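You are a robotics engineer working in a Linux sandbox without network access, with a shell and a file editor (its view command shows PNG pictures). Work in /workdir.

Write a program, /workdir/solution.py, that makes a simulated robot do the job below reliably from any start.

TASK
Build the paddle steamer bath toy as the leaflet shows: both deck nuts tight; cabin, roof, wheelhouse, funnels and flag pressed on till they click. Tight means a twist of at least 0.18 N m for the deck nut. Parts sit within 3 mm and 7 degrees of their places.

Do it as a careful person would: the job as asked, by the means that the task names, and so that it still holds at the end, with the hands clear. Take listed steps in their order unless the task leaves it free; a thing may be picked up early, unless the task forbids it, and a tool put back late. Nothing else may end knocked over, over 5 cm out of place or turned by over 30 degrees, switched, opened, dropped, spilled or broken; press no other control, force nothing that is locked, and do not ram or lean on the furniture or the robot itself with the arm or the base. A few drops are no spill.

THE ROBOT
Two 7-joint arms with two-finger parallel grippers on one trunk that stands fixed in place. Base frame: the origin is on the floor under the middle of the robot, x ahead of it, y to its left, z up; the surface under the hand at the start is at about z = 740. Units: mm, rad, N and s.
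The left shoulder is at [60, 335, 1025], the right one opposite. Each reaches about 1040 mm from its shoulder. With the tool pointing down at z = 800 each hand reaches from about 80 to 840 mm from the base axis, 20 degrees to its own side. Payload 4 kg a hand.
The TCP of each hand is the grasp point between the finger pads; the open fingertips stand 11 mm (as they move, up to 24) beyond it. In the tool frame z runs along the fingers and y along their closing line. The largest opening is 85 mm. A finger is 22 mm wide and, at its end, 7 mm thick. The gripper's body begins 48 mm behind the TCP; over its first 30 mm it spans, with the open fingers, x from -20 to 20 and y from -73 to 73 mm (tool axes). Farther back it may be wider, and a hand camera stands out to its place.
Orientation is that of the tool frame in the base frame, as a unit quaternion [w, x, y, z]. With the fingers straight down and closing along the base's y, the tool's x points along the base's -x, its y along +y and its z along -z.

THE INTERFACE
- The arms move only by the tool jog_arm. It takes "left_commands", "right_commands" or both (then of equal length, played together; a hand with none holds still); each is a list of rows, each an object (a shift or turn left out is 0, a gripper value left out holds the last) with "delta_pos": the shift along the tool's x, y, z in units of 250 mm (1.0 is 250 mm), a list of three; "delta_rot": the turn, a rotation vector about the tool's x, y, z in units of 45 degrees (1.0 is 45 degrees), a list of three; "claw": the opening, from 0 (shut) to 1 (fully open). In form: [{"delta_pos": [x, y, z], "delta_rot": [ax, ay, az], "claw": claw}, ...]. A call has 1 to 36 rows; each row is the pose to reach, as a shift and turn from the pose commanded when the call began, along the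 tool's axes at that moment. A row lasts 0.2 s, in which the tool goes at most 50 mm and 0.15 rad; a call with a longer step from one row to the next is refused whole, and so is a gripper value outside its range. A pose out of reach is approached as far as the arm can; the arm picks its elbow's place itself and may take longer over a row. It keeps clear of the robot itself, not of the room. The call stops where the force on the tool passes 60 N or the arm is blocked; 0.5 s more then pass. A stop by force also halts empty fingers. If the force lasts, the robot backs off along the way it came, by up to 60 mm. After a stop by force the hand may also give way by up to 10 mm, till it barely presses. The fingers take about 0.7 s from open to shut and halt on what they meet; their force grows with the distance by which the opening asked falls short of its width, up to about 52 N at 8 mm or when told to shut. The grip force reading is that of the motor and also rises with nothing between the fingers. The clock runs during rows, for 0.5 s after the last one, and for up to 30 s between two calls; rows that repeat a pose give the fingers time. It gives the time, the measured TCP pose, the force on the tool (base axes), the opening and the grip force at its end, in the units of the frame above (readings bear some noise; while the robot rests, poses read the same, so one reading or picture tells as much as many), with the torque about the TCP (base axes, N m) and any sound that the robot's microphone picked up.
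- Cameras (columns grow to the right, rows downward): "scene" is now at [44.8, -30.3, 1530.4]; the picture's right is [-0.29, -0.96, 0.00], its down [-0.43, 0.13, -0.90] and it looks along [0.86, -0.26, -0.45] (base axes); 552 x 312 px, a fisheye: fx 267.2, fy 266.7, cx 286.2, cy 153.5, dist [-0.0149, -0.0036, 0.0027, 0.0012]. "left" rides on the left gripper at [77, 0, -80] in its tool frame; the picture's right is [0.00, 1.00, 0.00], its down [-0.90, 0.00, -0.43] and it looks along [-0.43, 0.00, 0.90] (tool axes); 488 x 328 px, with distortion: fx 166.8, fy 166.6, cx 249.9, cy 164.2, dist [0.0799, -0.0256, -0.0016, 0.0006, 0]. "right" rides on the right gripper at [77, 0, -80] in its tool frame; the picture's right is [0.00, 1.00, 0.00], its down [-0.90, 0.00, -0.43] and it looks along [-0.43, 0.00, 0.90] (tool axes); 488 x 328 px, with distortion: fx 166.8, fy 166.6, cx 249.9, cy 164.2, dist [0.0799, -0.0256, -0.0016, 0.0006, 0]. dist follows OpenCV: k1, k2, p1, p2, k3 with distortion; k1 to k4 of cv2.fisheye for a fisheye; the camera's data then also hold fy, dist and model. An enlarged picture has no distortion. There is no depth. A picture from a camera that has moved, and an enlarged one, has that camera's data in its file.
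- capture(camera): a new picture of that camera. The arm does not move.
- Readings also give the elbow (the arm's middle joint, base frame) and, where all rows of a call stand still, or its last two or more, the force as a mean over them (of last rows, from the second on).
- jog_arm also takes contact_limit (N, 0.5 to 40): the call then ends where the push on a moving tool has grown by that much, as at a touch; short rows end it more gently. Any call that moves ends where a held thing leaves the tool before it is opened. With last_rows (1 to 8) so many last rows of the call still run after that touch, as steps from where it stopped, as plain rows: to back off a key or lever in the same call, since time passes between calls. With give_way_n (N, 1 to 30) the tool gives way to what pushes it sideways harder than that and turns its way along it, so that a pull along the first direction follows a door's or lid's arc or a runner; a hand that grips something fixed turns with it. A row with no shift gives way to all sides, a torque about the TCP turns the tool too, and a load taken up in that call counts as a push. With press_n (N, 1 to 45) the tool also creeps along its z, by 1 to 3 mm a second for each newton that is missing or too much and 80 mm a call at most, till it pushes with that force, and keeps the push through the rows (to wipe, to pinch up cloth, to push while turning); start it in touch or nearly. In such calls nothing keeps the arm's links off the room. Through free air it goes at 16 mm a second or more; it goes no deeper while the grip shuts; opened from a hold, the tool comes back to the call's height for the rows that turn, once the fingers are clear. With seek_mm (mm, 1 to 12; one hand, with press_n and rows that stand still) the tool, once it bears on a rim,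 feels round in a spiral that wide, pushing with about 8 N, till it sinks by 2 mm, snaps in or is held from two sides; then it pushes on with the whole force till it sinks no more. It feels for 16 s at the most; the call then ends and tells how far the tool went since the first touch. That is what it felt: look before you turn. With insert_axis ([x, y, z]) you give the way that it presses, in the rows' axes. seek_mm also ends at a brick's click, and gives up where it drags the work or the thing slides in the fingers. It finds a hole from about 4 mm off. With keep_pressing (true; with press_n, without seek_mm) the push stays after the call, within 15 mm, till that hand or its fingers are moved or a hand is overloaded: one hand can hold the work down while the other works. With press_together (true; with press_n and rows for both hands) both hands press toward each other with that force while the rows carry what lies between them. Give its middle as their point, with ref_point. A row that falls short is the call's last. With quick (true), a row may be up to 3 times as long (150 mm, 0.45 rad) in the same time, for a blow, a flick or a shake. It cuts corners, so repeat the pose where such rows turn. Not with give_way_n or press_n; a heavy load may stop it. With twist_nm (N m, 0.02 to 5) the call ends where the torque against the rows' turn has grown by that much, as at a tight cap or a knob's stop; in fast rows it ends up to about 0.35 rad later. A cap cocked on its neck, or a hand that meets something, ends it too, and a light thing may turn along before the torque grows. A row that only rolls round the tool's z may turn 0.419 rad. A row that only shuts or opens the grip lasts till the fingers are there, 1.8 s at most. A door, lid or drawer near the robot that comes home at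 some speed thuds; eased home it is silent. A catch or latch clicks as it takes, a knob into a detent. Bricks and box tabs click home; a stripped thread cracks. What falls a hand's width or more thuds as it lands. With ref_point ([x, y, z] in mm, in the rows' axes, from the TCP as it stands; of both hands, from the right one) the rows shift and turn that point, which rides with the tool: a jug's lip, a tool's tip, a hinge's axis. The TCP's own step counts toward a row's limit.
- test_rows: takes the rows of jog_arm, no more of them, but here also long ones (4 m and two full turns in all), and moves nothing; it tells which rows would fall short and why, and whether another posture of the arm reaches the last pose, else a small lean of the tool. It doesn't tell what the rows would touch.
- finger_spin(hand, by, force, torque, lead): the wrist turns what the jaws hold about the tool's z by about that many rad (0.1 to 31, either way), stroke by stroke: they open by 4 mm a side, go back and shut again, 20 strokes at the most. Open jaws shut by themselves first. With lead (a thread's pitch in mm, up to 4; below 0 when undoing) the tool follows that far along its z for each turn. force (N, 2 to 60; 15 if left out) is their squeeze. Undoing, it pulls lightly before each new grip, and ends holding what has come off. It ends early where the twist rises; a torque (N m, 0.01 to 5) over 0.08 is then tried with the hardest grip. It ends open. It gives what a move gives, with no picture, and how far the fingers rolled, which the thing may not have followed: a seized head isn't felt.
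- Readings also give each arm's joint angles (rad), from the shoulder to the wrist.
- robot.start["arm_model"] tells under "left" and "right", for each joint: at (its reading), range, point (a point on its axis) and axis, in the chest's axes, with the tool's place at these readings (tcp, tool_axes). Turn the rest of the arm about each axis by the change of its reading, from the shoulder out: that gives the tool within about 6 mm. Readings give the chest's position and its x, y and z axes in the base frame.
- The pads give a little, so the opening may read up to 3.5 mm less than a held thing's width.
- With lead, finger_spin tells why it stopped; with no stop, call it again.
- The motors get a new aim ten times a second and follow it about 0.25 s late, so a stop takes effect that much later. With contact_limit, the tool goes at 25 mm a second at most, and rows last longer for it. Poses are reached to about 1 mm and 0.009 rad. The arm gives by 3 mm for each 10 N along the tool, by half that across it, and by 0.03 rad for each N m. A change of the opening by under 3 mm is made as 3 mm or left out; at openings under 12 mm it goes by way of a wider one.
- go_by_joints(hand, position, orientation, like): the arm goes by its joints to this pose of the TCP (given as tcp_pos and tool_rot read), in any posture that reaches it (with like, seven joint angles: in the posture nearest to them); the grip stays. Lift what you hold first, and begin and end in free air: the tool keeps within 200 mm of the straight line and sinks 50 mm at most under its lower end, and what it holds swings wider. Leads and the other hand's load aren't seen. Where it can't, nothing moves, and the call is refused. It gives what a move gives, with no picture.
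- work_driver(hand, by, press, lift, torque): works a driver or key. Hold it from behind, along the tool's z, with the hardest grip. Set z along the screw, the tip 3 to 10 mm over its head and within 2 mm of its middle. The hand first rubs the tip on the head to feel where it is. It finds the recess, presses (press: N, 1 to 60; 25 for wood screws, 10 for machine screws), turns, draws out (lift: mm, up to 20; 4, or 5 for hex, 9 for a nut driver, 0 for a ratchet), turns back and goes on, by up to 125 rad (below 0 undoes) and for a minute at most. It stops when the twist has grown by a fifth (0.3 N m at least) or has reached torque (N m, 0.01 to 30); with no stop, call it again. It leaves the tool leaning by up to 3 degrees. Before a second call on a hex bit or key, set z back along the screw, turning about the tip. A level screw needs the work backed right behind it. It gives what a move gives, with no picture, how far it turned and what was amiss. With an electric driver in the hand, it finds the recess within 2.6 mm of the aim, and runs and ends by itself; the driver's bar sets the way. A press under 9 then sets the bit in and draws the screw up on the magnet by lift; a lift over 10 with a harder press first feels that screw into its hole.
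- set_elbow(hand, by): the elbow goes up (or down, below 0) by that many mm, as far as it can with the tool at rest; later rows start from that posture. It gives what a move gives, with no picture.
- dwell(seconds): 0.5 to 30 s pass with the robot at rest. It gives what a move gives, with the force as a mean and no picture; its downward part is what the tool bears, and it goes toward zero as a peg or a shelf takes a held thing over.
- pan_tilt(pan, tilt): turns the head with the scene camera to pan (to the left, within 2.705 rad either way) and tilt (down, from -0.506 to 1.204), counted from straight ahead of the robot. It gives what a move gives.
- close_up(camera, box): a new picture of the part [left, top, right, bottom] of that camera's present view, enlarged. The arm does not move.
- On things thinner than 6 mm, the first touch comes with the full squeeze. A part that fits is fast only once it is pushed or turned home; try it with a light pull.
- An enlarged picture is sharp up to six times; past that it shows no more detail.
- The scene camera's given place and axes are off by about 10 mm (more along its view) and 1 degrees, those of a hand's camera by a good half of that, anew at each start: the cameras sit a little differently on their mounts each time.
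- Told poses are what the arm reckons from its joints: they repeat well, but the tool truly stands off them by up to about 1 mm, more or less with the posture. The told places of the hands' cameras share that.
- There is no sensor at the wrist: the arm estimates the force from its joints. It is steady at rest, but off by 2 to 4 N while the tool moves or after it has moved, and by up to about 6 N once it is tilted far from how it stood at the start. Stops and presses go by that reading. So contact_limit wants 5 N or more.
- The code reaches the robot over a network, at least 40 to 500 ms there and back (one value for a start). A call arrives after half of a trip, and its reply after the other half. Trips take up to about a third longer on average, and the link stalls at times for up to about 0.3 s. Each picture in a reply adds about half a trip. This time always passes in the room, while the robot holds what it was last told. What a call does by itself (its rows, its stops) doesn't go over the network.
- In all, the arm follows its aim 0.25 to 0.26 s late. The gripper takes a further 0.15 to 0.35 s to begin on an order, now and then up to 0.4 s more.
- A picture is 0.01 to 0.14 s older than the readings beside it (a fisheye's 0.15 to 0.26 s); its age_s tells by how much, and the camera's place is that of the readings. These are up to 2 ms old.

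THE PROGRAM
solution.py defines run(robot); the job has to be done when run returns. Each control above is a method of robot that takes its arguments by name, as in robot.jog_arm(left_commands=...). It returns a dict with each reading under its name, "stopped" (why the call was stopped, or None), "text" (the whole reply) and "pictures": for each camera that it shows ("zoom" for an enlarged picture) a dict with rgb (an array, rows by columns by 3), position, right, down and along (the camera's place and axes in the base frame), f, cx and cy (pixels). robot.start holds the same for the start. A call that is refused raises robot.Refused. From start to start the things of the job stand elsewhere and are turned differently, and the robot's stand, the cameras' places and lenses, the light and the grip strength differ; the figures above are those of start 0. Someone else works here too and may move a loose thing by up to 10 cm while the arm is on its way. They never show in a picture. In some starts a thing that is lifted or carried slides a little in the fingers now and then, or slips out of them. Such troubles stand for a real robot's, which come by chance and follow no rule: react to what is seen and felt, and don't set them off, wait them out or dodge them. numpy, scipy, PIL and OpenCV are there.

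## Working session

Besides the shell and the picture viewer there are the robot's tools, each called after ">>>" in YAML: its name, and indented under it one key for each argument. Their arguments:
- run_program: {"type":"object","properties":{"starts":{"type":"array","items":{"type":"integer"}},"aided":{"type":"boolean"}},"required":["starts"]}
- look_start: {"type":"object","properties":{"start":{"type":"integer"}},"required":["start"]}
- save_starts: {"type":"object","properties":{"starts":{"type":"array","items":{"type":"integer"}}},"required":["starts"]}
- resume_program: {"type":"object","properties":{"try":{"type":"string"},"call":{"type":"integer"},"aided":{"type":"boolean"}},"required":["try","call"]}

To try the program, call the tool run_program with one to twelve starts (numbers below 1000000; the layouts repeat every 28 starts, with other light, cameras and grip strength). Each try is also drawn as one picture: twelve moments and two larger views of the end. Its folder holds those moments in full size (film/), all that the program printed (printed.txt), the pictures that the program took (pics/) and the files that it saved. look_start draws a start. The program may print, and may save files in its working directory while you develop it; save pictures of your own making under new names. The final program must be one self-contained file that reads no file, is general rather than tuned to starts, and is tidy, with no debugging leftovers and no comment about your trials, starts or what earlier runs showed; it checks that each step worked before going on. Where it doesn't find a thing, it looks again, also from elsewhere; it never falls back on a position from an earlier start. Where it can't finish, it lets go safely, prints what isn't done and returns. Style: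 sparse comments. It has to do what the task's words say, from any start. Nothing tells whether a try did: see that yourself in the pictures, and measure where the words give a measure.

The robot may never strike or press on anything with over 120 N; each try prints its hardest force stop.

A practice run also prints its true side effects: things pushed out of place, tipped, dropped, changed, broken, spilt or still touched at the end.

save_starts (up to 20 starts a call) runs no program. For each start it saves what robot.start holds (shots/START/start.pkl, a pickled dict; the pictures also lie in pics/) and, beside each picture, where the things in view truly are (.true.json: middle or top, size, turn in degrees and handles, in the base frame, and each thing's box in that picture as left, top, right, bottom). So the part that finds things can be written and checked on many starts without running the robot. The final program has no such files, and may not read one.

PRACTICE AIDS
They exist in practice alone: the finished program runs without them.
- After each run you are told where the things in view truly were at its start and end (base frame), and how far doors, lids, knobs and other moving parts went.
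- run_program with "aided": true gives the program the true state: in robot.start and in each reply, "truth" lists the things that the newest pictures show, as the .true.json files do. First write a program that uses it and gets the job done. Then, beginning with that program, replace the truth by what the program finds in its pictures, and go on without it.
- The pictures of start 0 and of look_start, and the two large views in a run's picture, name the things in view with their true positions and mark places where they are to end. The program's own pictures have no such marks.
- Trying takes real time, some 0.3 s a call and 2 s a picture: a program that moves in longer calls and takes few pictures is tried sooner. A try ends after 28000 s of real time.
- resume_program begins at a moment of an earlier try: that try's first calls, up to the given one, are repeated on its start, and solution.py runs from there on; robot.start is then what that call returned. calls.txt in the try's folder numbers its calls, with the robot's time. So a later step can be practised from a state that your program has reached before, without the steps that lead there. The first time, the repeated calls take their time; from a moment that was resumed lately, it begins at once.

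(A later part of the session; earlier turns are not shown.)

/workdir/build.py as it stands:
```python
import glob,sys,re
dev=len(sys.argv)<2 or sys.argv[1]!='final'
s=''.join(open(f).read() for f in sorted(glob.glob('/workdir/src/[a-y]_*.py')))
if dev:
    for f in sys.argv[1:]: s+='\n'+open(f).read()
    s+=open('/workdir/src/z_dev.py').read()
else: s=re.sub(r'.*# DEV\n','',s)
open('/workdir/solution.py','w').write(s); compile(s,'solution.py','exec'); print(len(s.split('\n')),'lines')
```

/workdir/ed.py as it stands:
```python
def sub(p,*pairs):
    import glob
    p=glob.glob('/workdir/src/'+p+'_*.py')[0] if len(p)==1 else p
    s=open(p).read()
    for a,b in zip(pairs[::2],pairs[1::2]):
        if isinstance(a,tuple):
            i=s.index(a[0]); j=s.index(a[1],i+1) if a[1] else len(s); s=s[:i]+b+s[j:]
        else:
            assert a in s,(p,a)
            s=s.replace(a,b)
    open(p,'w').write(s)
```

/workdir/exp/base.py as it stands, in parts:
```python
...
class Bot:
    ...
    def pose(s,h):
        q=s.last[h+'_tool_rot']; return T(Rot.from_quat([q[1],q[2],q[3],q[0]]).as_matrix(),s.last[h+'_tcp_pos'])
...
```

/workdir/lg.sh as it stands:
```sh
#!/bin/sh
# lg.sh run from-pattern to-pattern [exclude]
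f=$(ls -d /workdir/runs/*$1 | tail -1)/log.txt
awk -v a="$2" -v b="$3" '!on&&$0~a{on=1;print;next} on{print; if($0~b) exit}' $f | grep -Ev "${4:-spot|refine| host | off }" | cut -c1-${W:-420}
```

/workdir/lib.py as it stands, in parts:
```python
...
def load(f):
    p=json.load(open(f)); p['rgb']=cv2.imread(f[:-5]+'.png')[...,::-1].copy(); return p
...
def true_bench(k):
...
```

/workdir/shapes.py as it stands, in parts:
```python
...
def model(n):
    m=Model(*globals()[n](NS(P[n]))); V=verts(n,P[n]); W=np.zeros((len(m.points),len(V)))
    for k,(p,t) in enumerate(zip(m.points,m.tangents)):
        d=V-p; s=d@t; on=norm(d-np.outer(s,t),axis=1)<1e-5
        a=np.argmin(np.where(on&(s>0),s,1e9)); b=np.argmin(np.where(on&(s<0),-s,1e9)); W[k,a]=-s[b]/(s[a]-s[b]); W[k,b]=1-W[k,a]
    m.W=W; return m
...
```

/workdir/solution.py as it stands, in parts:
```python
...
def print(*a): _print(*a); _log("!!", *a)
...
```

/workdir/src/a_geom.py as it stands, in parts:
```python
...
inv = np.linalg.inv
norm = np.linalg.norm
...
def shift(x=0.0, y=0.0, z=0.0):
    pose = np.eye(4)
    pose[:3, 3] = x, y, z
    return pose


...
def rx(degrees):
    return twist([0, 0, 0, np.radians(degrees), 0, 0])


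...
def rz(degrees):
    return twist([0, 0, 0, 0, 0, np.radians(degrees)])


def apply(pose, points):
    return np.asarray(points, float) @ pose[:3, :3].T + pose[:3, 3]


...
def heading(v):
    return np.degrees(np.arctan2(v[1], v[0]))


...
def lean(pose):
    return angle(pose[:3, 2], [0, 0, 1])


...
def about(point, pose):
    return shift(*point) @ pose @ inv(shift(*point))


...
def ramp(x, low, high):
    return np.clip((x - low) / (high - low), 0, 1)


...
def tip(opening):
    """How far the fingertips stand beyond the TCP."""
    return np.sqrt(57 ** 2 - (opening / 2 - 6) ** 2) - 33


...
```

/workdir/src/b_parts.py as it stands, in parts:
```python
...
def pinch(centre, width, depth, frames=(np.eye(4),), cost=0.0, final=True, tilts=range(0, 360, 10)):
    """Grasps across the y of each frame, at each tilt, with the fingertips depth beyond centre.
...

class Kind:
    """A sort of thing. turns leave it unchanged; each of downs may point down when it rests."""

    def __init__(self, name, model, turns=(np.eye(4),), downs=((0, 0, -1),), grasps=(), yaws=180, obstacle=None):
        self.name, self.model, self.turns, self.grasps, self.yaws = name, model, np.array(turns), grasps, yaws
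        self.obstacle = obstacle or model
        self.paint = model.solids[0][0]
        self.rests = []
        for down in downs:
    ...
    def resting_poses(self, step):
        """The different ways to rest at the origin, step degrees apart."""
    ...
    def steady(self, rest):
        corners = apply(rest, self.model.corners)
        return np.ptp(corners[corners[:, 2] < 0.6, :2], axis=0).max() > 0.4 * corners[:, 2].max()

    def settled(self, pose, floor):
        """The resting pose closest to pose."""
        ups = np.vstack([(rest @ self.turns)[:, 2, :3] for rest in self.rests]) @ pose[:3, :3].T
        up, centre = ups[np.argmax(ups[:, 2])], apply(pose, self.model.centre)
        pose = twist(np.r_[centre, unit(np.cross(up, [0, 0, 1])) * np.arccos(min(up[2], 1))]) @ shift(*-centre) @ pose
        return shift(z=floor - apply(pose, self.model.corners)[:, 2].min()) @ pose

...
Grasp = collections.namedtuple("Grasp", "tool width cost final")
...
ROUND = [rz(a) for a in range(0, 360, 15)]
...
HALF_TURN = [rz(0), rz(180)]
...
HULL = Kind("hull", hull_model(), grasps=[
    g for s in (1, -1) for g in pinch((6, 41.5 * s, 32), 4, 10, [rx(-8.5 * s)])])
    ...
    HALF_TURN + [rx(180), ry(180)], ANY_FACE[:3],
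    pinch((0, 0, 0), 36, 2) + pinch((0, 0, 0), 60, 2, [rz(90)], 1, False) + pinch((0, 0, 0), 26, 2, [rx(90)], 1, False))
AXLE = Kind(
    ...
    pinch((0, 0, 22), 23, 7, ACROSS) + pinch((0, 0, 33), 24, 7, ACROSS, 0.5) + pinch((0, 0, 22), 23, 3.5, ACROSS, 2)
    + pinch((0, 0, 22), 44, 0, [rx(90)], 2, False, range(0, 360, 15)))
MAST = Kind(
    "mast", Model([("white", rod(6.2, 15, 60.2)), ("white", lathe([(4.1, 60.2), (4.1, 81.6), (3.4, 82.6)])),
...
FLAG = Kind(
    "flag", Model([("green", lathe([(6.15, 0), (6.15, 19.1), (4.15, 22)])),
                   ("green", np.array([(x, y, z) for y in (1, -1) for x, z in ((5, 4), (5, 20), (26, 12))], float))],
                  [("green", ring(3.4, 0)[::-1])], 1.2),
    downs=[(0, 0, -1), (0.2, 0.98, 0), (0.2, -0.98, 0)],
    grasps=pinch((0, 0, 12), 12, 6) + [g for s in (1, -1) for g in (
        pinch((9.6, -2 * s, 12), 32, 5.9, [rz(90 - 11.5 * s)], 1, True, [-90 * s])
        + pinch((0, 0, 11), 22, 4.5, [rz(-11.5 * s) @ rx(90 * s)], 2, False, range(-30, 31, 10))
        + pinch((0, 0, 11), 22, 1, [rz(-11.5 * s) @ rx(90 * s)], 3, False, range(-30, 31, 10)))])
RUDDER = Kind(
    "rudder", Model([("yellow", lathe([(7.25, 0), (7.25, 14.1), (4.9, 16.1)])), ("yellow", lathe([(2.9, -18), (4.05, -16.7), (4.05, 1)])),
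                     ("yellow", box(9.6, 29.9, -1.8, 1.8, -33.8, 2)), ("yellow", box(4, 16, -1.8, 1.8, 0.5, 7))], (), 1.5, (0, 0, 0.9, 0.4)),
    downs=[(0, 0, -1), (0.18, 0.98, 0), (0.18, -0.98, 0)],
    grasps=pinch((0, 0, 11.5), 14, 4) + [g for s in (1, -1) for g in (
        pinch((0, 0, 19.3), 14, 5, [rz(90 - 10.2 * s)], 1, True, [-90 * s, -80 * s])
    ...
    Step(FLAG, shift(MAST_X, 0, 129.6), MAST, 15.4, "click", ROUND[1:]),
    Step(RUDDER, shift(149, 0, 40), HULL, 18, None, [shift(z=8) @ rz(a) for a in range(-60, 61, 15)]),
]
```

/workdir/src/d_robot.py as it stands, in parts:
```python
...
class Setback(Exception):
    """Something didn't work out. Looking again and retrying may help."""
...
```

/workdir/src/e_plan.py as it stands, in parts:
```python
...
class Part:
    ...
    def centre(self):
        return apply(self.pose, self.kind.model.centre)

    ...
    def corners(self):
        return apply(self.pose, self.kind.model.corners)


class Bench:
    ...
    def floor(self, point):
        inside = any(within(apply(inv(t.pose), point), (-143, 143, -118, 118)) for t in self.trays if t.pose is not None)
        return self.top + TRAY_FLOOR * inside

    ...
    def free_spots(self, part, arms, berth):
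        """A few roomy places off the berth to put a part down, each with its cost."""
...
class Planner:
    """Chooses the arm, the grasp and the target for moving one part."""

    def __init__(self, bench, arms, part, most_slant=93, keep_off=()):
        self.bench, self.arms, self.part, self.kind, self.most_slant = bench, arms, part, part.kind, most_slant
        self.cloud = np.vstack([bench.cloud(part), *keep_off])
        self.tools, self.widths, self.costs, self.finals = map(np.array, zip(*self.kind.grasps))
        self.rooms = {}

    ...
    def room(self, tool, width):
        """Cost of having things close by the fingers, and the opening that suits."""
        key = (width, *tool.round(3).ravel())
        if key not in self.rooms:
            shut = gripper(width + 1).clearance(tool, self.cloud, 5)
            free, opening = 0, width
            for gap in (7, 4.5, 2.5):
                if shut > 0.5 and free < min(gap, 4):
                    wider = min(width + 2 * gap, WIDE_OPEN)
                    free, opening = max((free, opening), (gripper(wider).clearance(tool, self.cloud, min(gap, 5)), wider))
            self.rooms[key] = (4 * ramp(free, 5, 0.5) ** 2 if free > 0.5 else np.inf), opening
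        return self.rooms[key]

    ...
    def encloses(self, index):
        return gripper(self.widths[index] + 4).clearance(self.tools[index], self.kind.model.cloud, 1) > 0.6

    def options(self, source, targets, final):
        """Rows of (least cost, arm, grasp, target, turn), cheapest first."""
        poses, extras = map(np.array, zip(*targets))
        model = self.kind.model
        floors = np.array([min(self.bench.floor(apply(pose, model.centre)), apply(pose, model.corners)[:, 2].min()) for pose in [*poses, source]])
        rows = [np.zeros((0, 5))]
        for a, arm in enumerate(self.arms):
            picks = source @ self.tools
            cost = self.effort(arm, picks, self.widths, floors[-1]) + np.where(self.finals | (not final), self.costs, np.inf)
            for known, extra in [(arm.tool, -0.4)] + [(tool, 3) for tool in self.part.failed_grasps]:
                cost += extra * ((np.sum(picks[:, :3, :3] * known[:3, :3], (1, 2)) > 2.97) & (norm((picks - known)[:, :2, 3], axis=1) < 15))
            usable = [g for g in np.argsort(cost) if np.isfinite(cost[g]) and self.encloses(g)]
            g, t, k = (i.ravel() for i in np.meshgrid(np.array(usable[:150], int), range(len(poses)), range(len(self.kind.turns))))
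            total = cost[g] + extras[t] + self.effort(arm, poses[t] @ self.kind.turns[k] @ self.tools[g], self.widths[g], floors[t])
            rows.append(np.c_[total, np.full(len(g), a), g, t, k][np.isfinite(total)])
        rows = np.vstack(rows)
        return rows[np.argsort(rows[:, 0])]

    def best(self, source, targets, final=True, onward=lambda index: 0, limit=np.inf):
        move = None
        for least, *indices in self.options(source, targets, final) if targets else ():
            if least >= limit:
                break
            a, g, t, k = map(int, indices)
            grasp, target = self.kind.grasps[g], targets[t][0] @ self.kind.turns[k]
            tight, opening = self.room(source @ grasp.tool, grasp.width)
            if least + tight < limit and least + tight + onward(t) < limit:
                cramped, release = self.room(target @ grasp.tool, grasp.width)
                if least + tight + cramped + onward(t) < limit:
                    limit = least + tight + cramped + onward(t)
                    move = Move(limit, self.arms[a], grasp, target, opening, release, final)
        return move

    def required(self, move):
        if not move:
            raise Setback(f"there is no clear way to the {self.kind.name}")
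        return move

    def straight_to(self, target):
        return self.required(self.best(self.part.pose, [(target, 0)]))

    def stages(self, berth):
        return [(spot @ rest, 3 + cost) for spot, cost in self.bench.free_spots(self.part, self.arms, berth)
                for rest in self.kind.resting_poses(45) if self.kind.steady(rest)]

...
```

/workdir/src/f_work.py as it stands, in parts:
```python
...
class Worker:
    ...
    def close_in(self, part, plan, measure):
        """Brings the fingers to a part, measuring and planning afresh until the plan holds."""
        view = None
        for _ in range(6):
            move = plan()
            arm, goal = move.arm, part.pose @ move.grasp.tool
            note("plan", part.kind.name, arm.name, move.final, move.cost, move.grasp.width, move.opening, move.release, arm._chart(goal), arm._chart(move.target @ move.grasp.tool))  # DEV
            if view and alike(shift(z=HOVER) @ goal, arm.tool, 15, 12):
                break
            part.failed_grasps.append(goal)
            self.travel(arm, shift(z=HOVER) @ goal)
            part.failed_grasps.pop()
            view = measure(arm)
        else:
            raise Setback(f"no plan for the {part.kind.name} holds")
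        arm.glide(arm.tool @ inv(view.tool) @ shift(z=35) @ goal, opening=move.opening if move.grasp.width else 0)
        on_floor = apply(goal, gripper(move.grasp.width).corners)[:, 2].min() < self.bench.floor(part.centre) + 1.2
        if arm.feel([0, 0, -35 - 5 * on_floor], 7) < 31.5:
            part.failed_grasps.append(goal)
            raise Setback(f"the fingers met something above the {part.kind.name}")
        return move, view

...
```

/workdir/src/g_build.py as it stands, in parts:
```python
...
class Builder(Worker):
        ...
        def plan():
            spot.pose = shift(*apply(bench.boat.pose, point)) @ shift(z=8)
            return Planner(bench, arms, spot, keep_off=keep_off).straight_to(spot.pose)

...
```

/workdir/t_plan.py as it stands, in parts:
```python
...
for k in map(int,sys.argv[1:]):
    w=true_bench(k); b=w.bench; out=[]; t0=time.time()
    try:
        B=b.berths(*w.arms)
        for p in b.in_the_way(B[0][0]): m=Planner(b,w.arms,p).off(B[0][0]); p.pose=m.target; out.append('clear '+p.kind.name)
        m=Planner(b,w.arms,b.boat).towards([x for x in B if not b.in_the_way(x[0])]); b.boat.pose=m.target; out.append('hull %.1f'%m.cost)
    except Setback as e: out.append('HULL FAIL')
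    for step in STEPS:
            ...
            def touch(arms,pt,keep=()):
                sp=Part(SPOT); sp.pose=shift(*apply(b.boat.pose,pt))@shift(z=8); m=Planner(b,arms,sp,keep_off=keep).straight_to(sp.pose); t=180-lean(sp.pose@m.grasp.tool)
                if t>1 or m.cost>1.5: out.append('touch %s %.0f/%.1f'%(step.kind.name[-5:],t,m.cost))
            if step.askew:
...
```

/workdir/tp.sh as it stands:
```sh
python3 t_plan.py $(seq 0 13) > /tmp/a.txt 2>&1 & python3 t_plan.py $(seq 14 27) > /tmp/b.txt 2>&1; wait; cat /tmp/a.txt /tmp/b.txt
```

View /workdir/pics/m.png

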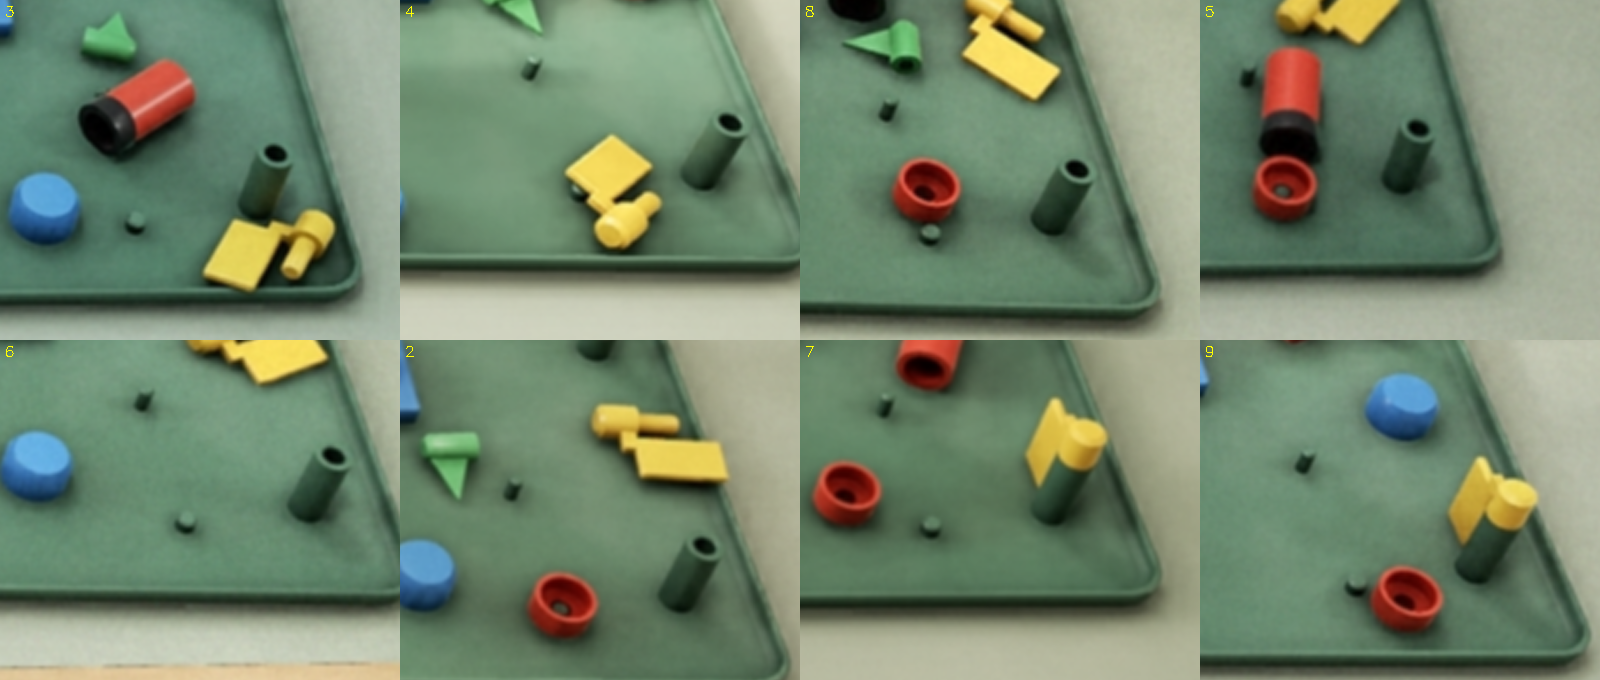

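```bash
cd /workdir && python3 - <<'EOF'
from ed import sub
sub('b',
('    grasps=pinch((0, 0, 12), 12, 6)','RUDDER = Kind'),
'''    grasps=pinch((0, 0, 12), 12, 6) + [
        g for s in (1, -1) for g in pinch((9.6, -2 * s, 12), 32, 5.9, [rz(90 - 11.5 * s)], 1, tilts=[-90 * s])])
''',
('    grasps=pinch((0, 0, 11.5), 14, 4)','SPOT = '),
'''    grasps=pinch((1, 0, 12), 14, 2.5) + [
        g for s in (1, -1) for g in pinch((0, 0, 19.3), 14, 5, [rz(90 - 10.2 * s)], 1, tilts=[-90 * s, -80 * s])])
''',
'range(-60, 61, 15)','range(-105, 106, 15)','> 0.4 * corners','> 0.45 * corners',
'''
    + pinch((0, 0, 22), 44, 0, [rx(90)], 2, False, range(0, 360, 15)))''',')',
''' + pinch((0, 0, 0), 60, 2, [rz(90)], 1, False) + pinch''',' + pinch',
'''class Kind:''','''def improvised_grasps(model, pose, floor):
    """Grasps from above on any two opposed bulges of a part as it lies."""
    points = apply(pose, np.vstack([model.cloud, model.points]))
    grasps = []
    for spin, roll in itertools.product(range(0, 180, 10), (0, -8, 8)):
        frame = shift(*apply(pose, model.centre)[:2], floor) @ rz(heading(pose[:3, np.argmin(np.abs(pose[2, :3]))]) + spin) @ rx(roll)
        local = apply(inv(frame), points)
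        for aside, height in itertools.product(range(-28, 29, 4), (0.3, 3, 5.5, 8, 12)):
            beyond = np.maximum(np.abs(local[:, 0] - aside) - 10, height + 1 - local[:, 2])
            between, nearby = local[beyond < 0], local[beyond < 2.5, 1]
            if len(between) < 10:
                continue
            low, high = between[:, 1].min(), between[:, 1].max()
            one, other = (between[np.abs(between[:, 1] - side) < 0.5, ::2] for side in (low, high))
            skew = max(norm(one[:, None] - other, axis=2).min() / (high - low + 1), (low - nearby.min()) / 3, (nearby.max() - high) / 3)
            if 7 < high - low < 72 and skew < 0.25:
                width = round(high - low)
                tool = inv(pose) @ frame @ shift(aside, (low + high) / 2, height + tip(width)) @ rx(180)
                cost = 1.5 + 8 * skew + abs(aside) / 20 + 2 * ramp(between[:, 2].max() - height, 8, 2)
                grasps += [Grasp(tool @ flip, width, cost, False) for flip in HALF_TURN]
    return grasps


class Kind:''')
sub('e','''most_slant=93, keep_off=()):''','''most_slant=93, keep_off=(), more_grasps=()):''',
'''        self.tools, self.widths, self.costs, self.finals = map(np.array, zip(*self.kind.grasps))''',
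'''        self.grasps = [*self.kind.grasps, *more_grasps]
        self.tools, self.widths, self.costs, self.finals = map(np.array, zip(*self.grasps))''',
'self.kind.grasps[g]','self.grasps[g]',
'for gap in (7, 4.5, 2.5):','for gap in (7, 4.5, 2.5, 1.5):',
'''            usable = [g for g in np.argsort(cost) if np.isfinite(cost[g]) and self.encloses(g)]
''','''            usable = (g for g in np.argsort(cost)
                      if np.isfinite(cost[g]) and self.encloses(g) and np.isfinite(self.room(picks[g], self.widths[g])[0]))
            usable = np.fromiter(itertools.islice(usable, 100), int)
''','np.array(usable[:150], int)','usable',
'self.room(source @ grasp.tool, grasp.width)','self.room(source @ grasp.tool, grasp.width)',
('    def stages(self',None),'''    def off(self, berth, onward=lambda pose: 0, limit=np.inf):
        """The best move to a free spot off the berth, if any. onward: the cost of going on from a pose."""
        bench, part = self.bench, self.part
        as_it_lies = shift(*-part.centre[:2], -part.corners[:, 2].min()) @ part.pose
        rests = [(rest, 3) for rest in self.kind.resting_poses(45) if self.kind.steady(rest)]
        rests += [(shift(z=2) @ turn @ as_it_lies, 6) for turn in ROUND[::3]]
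        stages = [(spot @ rest, cost + extra) for spot, cost in bench.free_spots(part, self.arms, berth) for rest, extra in rests]
        planner = Planner(bench, self.arms, part, more_grasps=improvised_grasps(self.kind.model, part.pose, bench.floor(part.centre)))
        return planner.best(part.pose, stages, False, functools.cache(lambda index: onward(stages[index][0])), limit)

    def towards(self, targets):
        """The move to one of the targets, or to a stop on the way that allows a better grasp."""
        direct = self.best(self.part.pose, targets)
        if direct and direct.cost < 8 or self.kind is HULL:
            return direct

        def onward(pose):
            move = self.best(pose, targets)
            return move.cost if move else 20 + lean(pose @ inv(targets[0][0])) / 10

        return self.off(self.bench.boat.pose, onward, direct.cost if direct else np.inf) or direct
''',
('    def required(self','    def straight_to'),'',
'self.required(self.best(self.part.pose, [(target, 0)]))','self.best(self.part.pose, [(target, 0)])')
sub('f','''            move = plan()
''','''            move = plan()
            if not move:
                raise Setback(f"there is no clear way to the {part.kind.name}")
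''')
sub('t_plan.py','except Setback','except (Setback,AttributeError)','''    w=true_bench(k);''','''    w=true_bench(k)
    if os.environ.get('FLIP'):
        for p in w.bench.loose:
            if p.kind in (FLAG,RUDDER) and lean(p.pose)>45: p.pose=p.kind.settled(about(p.centre,rz(180))@p.pose@about(p.kind.model.centre,rx(180)),w.bench.floor(p.centre))
    pass;''',"if t>1 or m.cost>1.5","if m.cost>2.5")
EOF
FLIP=1 sh tp.sh | sed 's/cabin[^|]*|//'
```

```text
0 25s hull 4.3 | rudder r11(0>0) r6(10>80)
1 21s hull 4.1 | wheelh r8(50>50) l0(0>0)
2 20s hull 4.9 | cabin r8(8>8) l1(20>20)
3 48s hull 5.4 | wheelh r9(50>50) r0(10>10) | funnel r9(0>90) | funnel r10(0>0) r2(0>90) | rudder r13(0>0) r6(10>80)
4 23s hull 4.0 |  rudder r12(0>0) r6(10>80)
5 19s hull 5.8
6 17s hull 5.4 | funnel r8(0>90)
7 21s hull 5.7 | cabin r8(8>8) l1(20>20)
8 23s hull 6.1 |  flag r8(0>0) r3(0>90)
9 20s hull 2.6 | cabin r11(20>20) l0(10>10)
10 22s hull 3.3 | cabin r8(8>8) r0(10>10)
11 23s hull 3.8 | cabin r11(20>20) l0(10>10)
12 29s hull 5.7 | funnel r11(0>0) r3(10>80)
13 23s hull 3.7 |  rudder r11(0>0) r6(10>80)
14 27s hull 6.1 |  flag r10(0>0) r5(0>90)
15 20s clear rudder | hull 11.0
16 25s hull 4.9 |  flag r8(0>0) r3(0>90)
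17 25s hull 5.3 |  rudder r11(0>0) r6(10>80)
18 18s hull 2.6 | funnel r8(0>90)
19 20s hull 3.2 | cabin r8(8>8) r1(10>10)
20 23s hull 6.5 | rudder r10(0>0) r6(10>80)
21 21s hull 3.9 | rudder r10(0>90)
22 25s hull 4.7 |  flag r9(0>0) r4(0>90) | rudder r13(8>8) r6(10>80)
23 20s hull 4.2 | rudder r9(0>90)
24 26s hull 5.9 |  funnel r8(18>80) | flag r10(0>0) r5(0>90) | rudder r11(0>0) r6(10>80)
25 28s hull 6.8 |  rudder l10(0>0) l5(0>90)
26 19s hull 4.3
27 22s hull 6.3 | flag r9(0>0) r3(0>90)
```

```bash
cd /workdir && python3 build.py && (python3 -m pyflakes solution.py 2>&1 | head); cat > rs.py <<'EOF'
"""rs.py RUN STEP: builds solution.py that resumes at a checkpoint"""
import sys,glob,pickle,base64,os
r=glob.glob('runs/*'+sys.argv[1])[-1]; st=[s for s in pickle.load(open(r+'/log.pkl','rb'))['states'] if 14-s['left']==int(sys.argv[2])][0]
open('exp/_r.py','w').write('import pickle,base64\n_RESUME=pickle.loads(base64.b64decode(%r))\n'%base64.b64encode(pickle.dumps(st)))
os.system('python3 build.py exp/_r.py '+' '.join(sys.argv[3:])); print(r,'call',st['call'])
EOF
cat > sm.sh <<'EOF'
#!/bin/sh
# sm.sh RUNPREFIX : per-start summary
for d in /workdir/runs/$1*; do echo "== $d $(grep -c CHECKPOINT $d/log.txt) $(tail -1 $d/log.txt)"; grep -E "${2:-^!!|Error}" $d/log.txt | cut -c1-${W:-170}; done
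EOF
```

```text
1835 lines
python3.13: No module named pyflakes
```

>>> run_program:
  starts: [39,62,63]

```text
start 39: the program ran to its end; ended at 577 s after 337 calls; force stops 0; side effects: steamer deck on the floor; picture: runs/019_start39/film.png
truly, at the start (base frame, mm): steamer hull middle [715.0, -34.0, 770.0], turned 79.0 degrees; ballast block middle [612.0, 237.0, 757.0], turned -59.0 degrees; paddle wheel axle middle [747.0, 216.0, 773.0], turned -91.0 degrees; steamer deck middle [703.0, 329.0, 754.0], turned -1.0 degrees; steamer mast middle [725.0, -448.0, 793.0], turned -90.0 degrees; lookout basket middle [595.0, -410.0, 751.0], turned 11.0 degrees; steamer rudder middle [598.0, -446.0, 771.0], turned 0.0 degrees; deck nut middle [574.0, -187.0, 748.0], turned -78.0 degrees; deck nut middle [577.0, -336.0, 752.0], turned -90.0 degrees; steamer cabin middle [788.0, -308.0, 762.0], turned -90.0 degrees; cabin roof middle [705.0, -308.0, 754.0], turned -90.0 degrees; steamer wheelhouse middle [862.0, -385.0, 753.0], turned 117.0 degrees; steamer funnel middle [731.0, -401.0, 755.0], turned 4.0 degrees; steamer funnel middle [635.0, -334.0, 766.0], turned -90.0 degrees; mast flag middle [650.0, -390.0, 755.0], turned 0.0 degrees; green toy tray middle [685.0, -360.0, 760.0], turned -90.0 degrees
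truly, at the end (base frame, mm): steamer hull middle [631.0, -14.0, 770.0], turned -75.0 degrees; ballast block middle [623.0, 15.0, 758.0], turned 105.0 degrees; paddle wheel axle middle [635.0, -36.0, 773.0], turned -74.0 degrees; steamer deck middle [323.0, -28.0, 10.0], turned -74.0 degrees; steamer mast middle [725.0, -448.0, 793.0], turned -90.0 degrees; lookout basket middle [595.0, -410.0, 751.0], turned 11.0 degrees; steamer rudder middle [598.0, -446.0, 771.0], turned 0.0 degrees; deck nut middle [574.0, -187.0, 748.0], turned -78.0 degrees; deck nut middle [577.0, -336.0, 752.0], turned -90.0 degrees; steamer cabin middle [788.0, -308.0, 762.0], turned -90.0 degrees; cabin roof middle [705.0, -308.0, 754.0], turned -90.0 degrees; steamer wheelhouse middle [862.0, -385.0, 753.0], turned 117.0 degrees; steamer funnel middle [731.0, -401.0, 755.0], turned 4.0 degrees; steamer funnel middle [635.0, -334.0, 766.0], turned -90.0 degrees; mast flag middle [650.0, -390.0, 755.0], turned 0.0 degrees
Trying again: the left arm was stopped: stopped in row 15 (left hand): the held thing left the tool; the commanded pose is now the measured one
Trying again: the deck has slipped out
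Trying again: the deck is nowhere to be seen
Trying again: the deck is nowhere to be seen
Trying again: the deck is nowhere to be seen
Trying again: the deck is nowhere to be seen
Stopped: the deck is not where it was. Not done: deck, deck nut, deck nut, cabin, cabin roof, wheelhouse, funnel, funnel, mast, lookout basket, flag, rudder.

start 62: the program ran to its end; ended at 1829 s after 915 calls; force stops 0; side effects: none; picture: runs/019_start62/film.png
truly, at the start (base frame, mm): steamer hull middle [673.0, 36.0, 770.0], turned 139.0 degrees; ballast block middle [576.0, 270.0, 757.0], turned -33.0 degrees; paddle wheel axle middle [700.0, 282.0, 773.0], turned -91.0 degrees; steamer deck middle [656.0, 395.0, 754.0], turned -1.0 degrees; steamer mast middle [714.0, -405.0, 793.0], turned -92.0 degrees; lookout basket middle [603.0, -217.0, 751.0], turned 68.0 degrees; steamer rudder middle [661.0, -401.0, 749.0], turned -158.0 degrees; deck nut middle [595.0, -290.0, 752.0], turned 172.0 degrees; deck nut middle [575.0, -141.0, 748.0], turned -142.0 degrees; steamer cabin middle [782.0, -267.0, 762.0], turned -92.0 degrees; cabin roof middle [699.0, -264.0, 754.0], turned -92.0 degrees; steamer wheelhouse middle [868.0, -277.0, 753.0], turned -78.0 degrees; steamer funnel middle [658.0, -161.0, 751.0], turned 92.0 degrees; steamer funnel middle [750.0, -373.0, 755.0], turned 16.0 degrees; mast flag middle [716.0, -361.0, 748.0], turned -88.0 degrees; grey toy tray middle [656.0, 343.0, 745.0], turned -91.0 degrees
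truly, at the end (base frame, mm): steamer hull middle [615.0, 73.0, 770.0], turned -120.0 degrees; ballast block middle [630.0, 99.0, 758.0], turned 60.0 degrees; paddle wheel axle middle [604.0, 54.0, 773.0], turned -120.0 degrees; steamer deck middle [619.0, 80.0, 792.0], turned -120.0 degrees; steamer mast middle [714.0, -405.0, 793.0], turned -92.0 degrees; lookout basket middle [603.0, -217.0, 751.0], turned 68.0 degrees; steamer rudder middle [661.0, -401.0, 749.0], turned -158.0 degrees; deck nut middle [654.0, 142.0, 795.0], turned 56.0 degrees; deck nut middle [568.0, -9.0, 795.0], turned -64.0 degrees; steamer cabin middle [612.0, 67.0, 805.0], turned -120.0 degrees; cabin roof middle [699.0, -264.0, 754.0], turned -92.0 degrees; steamer wheelhouse middle [868.0, -277.0, 753.0], turned -78.0 degrees; steamer funnel middle [658.0, -161.0, 751.0], turned 92.0 degrees; steamer funnel middle [750.0, -373.0, 755.0], turned 16.0 degrees; mast flag middle [716.0, -361.0, 748.0], turned -88.0 degrees
Trying again: the cabin doesn't settle in its place
Trying again: the cabin doesn't settle in its place
Trying again: the cabin doesn't settle in its place
Trying again: the cabin doesn't settle in its place
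Trying again: the cabin doesn't settle in its place
Trying again: the cabin doesn't settle in its place
Stopped: the cabin doesn't settle in its place. Not done: cabin, cabin roof, wheelhouse, funnel, funnel, mast, lookout basket, flag, rudder.

start 63: the program ran to its end; ended at 2032 s after 974 calls; force stops 0; side effects: none; picture: runs/019_start63/film.png
truly, at the start (base frame, mm): steamer hull middle [676.0, 31.0, 770.0], turned 178.0 degrees; ballast block middle [583.0, 174.0, 753.0], turned 72.0 degrees; paddle wheel axle middle [728.0, 278.0, 773.0], turned -87.0 degrees; steamer deck middle [676.0, 387.0, 754.0], turned 3.0 degrees; steamer mast middle [725.0, -398.0, 793.0], turned -90.0 degrees; lookout basket middle [590.0, -311.0, 751.0], turned 160.0 degrees; steamer rudder middle [598.0, -396.0, 771.0], turned 0.0 degrees; deck nut middle [577.0, -228.0, 752.0], turned -90.0 degrees; deck nut middle [582.0, -145.0, 748.0], turned 34.0 degrees; steamer cabin middle [788.0, -258.0, 762.0], turned -90.0 degrees; cabin roof middle [705.0, -258.0, 754.0], turned -90.0 degrees; steamer wheelhouse middle [793.0, -370.0, 757.0], turned -90.0 degrees; steamer funnel middle [674.0, -368.0, 755.0], turned 65.0 degrees; steamer funnel middle [625.0, -207.0, 755.0], turned 88.0 degrees; mast flag middle [642.0, -152.0, 744.0], turned 89.0 degrees; green toy tray middle [685.0, -310.0, 760.0], turned -90.0 degrees
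truly, at the end (base frame, mm): steamer hull middle [611.0, 29.0, 770.0], turned -119.0 degrees; ballast block middle [626.0, 56.0, 758.0], turned -119.0 degrees; paddle wheel axle middle [600.0, 10.0, 773.0], turned -119.0 degrees; steamer deck middle [615.0, 35.0, 792.0], turned -119.0 degrees; steamer mast middle [725.0, -398.0, 793.0], turned -90.0 degrees; lookout basket middle [590.0, -311.0, 751.0], turned 160.0 degrees; steamer rudder middle [598.0, -396.0, 771.0], turned 0.0 degrees; deck nut middle [650.0, 99.0, 795.0], turned -170.0 degrees; deck nut middle [566.0, -53.0, 795.0], turned 126.0 degrees; steamer cabin middle [608.0, 22.0, 805.0], turned -119.0 degrees; cabin roof middle [705.0, -258.0, 754.0], turned -90.0 degrees; steamer wheelhouse middle [793.0, -370.0, 757.0], turned -90.0 degrees; steamer funnel middle [674.0, -368.0, 755.0], turned 65.0 degrees; steamer funnel middle [625.0, -207.0, 755.0], turned 88.0 degrees; mast flag middle [642.0, -152.0, 744.0], turned 89.0 degrees
Trying again: the cabin doesn't settle in its place
Trying again: the cabin doesn't settle in its place
Trying again: the cabin doesn't settle in its place
Trying again: the cabin doesn't settle in its place
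Trying again: the cabin doesn't settle in its place
Trying again: the cabin doesn't settle in its place
Stopped: the cabin doesn't settle in its place. Not done: cabin, cabin roof, wheelhouse, funnel, funnel, mast, lookout basket, flag, rudder.
```

```bash
cd /workdir && W=230 sh lg.sh 019_start39 "ACTION bring deck" "nowhere" "spot|refine| host | boat "; W=200 sh lg.sh 019_start63 "ACTION bring cabin" "settle" "spot|refine| host | boat " | head -56
```

```text
#131 ACTION bring deck 250.1
#131 plan deck left True 0.14 44 58 58 [717.8 329.5 771.9 -0.01 -0.00 -0.00 -1.09] [633.9 -20.6 809.6 -0.00 0.00 0.00 -74.6]
  c130 jog l 718.2 329.7 821.5 F 1 -2 1 o 85.3 0 
#135 plan deck left True -0.29 44 58 58 [718.9 329.6 771.8 -0.00 0.00 0.00 -0.93] [633.9 -20.6 809.6 -0.00 0.00 0.00 -74.6]
  c132 jog l 717.7 329.3 806.8 F 1 -2 -0 o 58.5 0 
  c133 jog l contact=7 718.1 329.1 771.3 F 1 -1 1 o 58.5 0 
  c135 jog l 718.3 329.1 771.8 F 1 -2 1 o 45.2 46 
#137 off <0.1 0.2 -0.5 r -0.1 0.1 -0.1>
  c136 jog l 718.6 328.7 821.6 F 0 -1 -1 o 45.2 46 
  c138 jog l 576.8 36.1 854.4 F 0 -2 -1 o 11.6 2 stopped in row 15 (left hand): the held thing left the tool; the commanded pose is now the measured one
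!! Trying again: the left arm was stopped: stopped in row 15 (left hand): the held thing left the tool; the commanded pose is now the measured one
  c140 jog l 718.6 329.4 821.9 F -1 -3 0 o 0.0 30 heard: thud
!! Trying again: the deck has slipped out
  c141 jog l 718.7 329.3 822.0 F -1 -3 0 o 6.1 0 
  c142 jog l 718.4 329.6 872.6 F -1 -2 -1 o 6.1 0 
  c143 jog l 718.4 329.6 872.4 F -1 -2 -1 o 85.3 0 
#137 ACTION bring deck 278.6
  c145 jog l 249.2 519.0 998.1 F 3 -2 0 o 85.3 0 
  c150 jog r 431.4 -317.8 879.7 F 0 0 -0 o 85.3 0 
  c153 jog r 521.9 -453.9 889.7 F -1 2 1 o 85.3 0 
  c156 jog r 750.3 -460.1 890.6 F 1 1 1 o 85.3 0 
  c159 jog r 519.2 -270.2 889.7 F -1 1 -0 o 85.3 0 
  c162 jog r 749.6 -265.1 890.1 F -0 2 -1 o 85.3 0 
  c165 jog r 530.8 -80.2 889.6 F 1 2 -0 o 85.3 0 
  c168 jog r 754.6 -69.2 889.5 F 0 1 1 o 85.3 0 
  c171 jog r 250.8 -520.2 999.6 F 1 0 -0 o 85.3 0 
  c173 jog l 520.5 206.9 888.3 F 1 -2 1 o 85.3 0 
  c176 jog l 751.2 200.3 889.4 F 1 -4 0 o 85.3 0 
  c179 jog l 519.9 390.3 890.4 F 2 -2 2 o 85.3 0 
  c182 jog l 749.5 395.9 889.7 F 0 -2 -0 o 85.3 0 
!! Trying again: the deck is nowhere to be seen
#221 ACTION bring cabin 854.7
#221 plan cabin right True 2.14 52 66.0 66 [785.7 -260.8 774.2 0.18 -0.02 0.00 90.3] [603.5 21.8 817.9 -0.15 0.09 0.00 -119.1]
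  c294 jog l 250.2 519.7 999.3 F -2 0 1 o 84.8 0 
  c296 jog r 784.9 -260.9 823.4 F -4 -1 -0 o 85.1 0 
#230 plan cabin right False 8.08 54 68.0 68 [785.6 -256.3 776.1 0.00 -0.14 0.00 -89.5] [750.8 -101.2 771.8 0.10 -0.10 0.00 -45.0]
  c299 jog r 785.4 -257.0 826.2 F 1 0 -0 o 85.1 0 
  c300 jog r 785.5 -257.1 826.4 F 1 1 -1 o 85.1 0 
#236 plan cabin right False 7.68 54 68.0 68 [785.4 -256.0 776.1 0.00 -0.14 0.00 -89.5] [750.8 -101.2 771.9 0.10 -0.10 0.00 -45.0]
  c302 jog r 787.0 -256.2 809.8 F 1 1 -0 o 68.3 0 
  c303 jog r contact=7 786.7 -256.3 775.0 F 0 -0 -1 o 68.3 0 
  c305 jog r 786.9 -256.4 775.9 F 0 -0 -1 o 54.0 50 
#238 off <-0.1 0.4 -0.8 r -0.2 0.0 -0.0>
  c306 jog r 786.6 -255.7 825.5 F -0 -0 -0 o 54.0 50 
  c308 jog r 751.1 -101.0 821.1 F -0 0 0 o 54.0 50 
#239 hold 0.76 0.96 <0.5 -0.1 0.6 r 0.0 0.2 -0.1>
  c310 jog r 750.3 -101.6 796.8 F -0 -0 2 o 54.0 50 
  c311 jog r contact=6 751.2 -101.3 772.3 F -1 0 6 o 54.0 50 
  c312 jog r 751.1 -101.3 772.4 F 0 -0 2 o 68.3 0 
  c313 jog r 750.8 -101.5 819.2 F 1 2 -2 o 68.3 0 
  c314 jog r 750.7 -101.4 819.1 F 1 2 -2 o 85.1 0 
#245 plan cabin left True 0.96 52 66.0 66 [748.2 -96.3 769.9 -0.25 -0.25 -0.00 -45.2] [604.7 23.9 817.2 -0.31 0.18 0.00 -119.1]
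  c317 jog r 250.2 -521.2 1000.8 F 2 -0 0 o 85.1 0 
  c319 jog l 747.5 -96.2 819.9 F -2 -1 -1 o 84.8 0 
#252 plan cabin left True 0.58 52 66.0 66 [748.4 -96.7 770.1 -0.25 -0.24 -0.00 -45.6] [604.7 23.9 817.2 -0.31 0.18 0.00 -119.1]
  c321 jog l 749.2 -96.9 803.8 F -2 -0 0 o 66.1 0 
  c322 jog l contact=7 749.1 -97.7 769.7 F -2 0 -0 o 66.1 0 
  c324 jog l 749.1 -97.8 770.1 F -2 0 -0 o 52.1 52 
#254 off <-0.5 -0.2 0.2 r 0.0 0.0 0.1>
  c325 jog l 749.0 -97.6 820.0 F -3 -1 -0 o 52.1 51 
  c327 jog l 604.6 23.1 858.2 F -1 -1 1 o 52.1 51 
#255 sight 0.58 0.55 [1.13 -0.32 0.77 -0.13 0.07 -0.06 -0.01] <610.3 32.3 742.4 h -119.2 0.1 59.5>
  c329 jog l 605.7 23.2 858.2 F -2 -0 0 o 52.1 51 
#256 hold 0.87 0.90 <0.4 0.2 -0.2 r 0.0 -0.1 0.1>
#258 error [0.96 -0.11 -26.1] 0.97
  c332 jog l 606.8 23.2 832.8 F -2 -0 0 o 52.1 51 
#259 hold 0.88 0.90 <-0.0 -0.1 -0.0 r 0.1 -0.1 0.1>
#261 error [-0.58 0.35 -0.54] 0.68
  c335 jog l 606.1 23.1 832.0 F -3 1 2 o 52.1 51 
#262 hold 0.87 0.90 <0.0 0.0 -0.0 r 0.1 -0.1 0.0>
#264 error [0.24 0.36 0.09] 0.43
  c338 jog l 606.4 23.5 832.1 F -1 -2 1 o 52.1 51 
#265 hold 0.87 0.90 <-0.0 -0.0 -0.0 r 0.1 0.0 0.0>
#267 error [0.01 -0.01 -0.12] 0.29
  c341 jog l 606.0 23.6 831.7 F -1 0 1 o 52.1 51 
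#268 hold 0.89 0.90 <-0.0 0.0 0.0 r 0.1 -0.0 0.0>
#270 error [0.27 0.01 0.16] 0.31
  c344 jog l contact=8 606.4 23.4 818.5 F -3 -1 5 o 52.1 51 
#270 LEFT cabin 1.64
  c345 jog l press_n=20 606.4 23.2 818.1 F -3 -0 20 o 52.1 52 
#270 PRESSED cabin 1.24
  c346 jog l 606.5 23.3 818.4 F -2 -2 4 o 52.1 51 
  c347 jog l 606.5 23.5 816.0 F -1 -1 1 o 66.1 0 
  c348 jog l 606.5 23.9 866.5 F -3 -0 1 o 66.1 0 
  c349 jog l 606.5 24.0 866.5 F -2 -0 1 o 84.8 0 
#271 sight 0.77 0.82 [-0.40 -1.26 -0.08 -0.09 -0.01 -0.11 0.14] <609.7 32.0 741.8 h -119.1 0.1 97.5>
#274 RESULT cabin 0.92 1.00 <0.7 0.1 1.5 r 0.1 -0.3 0.1>
```

```bash
cd /workdir && ls && wc -l src/*.py
```

```text
an1.py
build.py
cal1.pkl
cal1.py
cal2.py
cal3.pkl
cal3.py
cal4.py
ed.py
exp
lg.sh
lib.py
mos.py
pf.py
pics
rect.py
rs.py
runs
shape.json
shapes.py
shots
showlog.py
sm.sh
solution.py
src
start0
t1.py
t2.py
t3.py
t_crop.py
t_d2.py
t_dbg.py
t_map.py
t_map2.py
t_plan.py
t_survey.py
tab.py
tp.sh
ts.sh
vf.py
  222 src/a_geom.py
  232 src/b_parts.py
  324 src/c_vision.py
  211 src/d_robot.py
  210 src/e_plan.py
  329 src/f_work.py
  228 src/g_build.py
   78 src/z_dev.py
 1834 total
```

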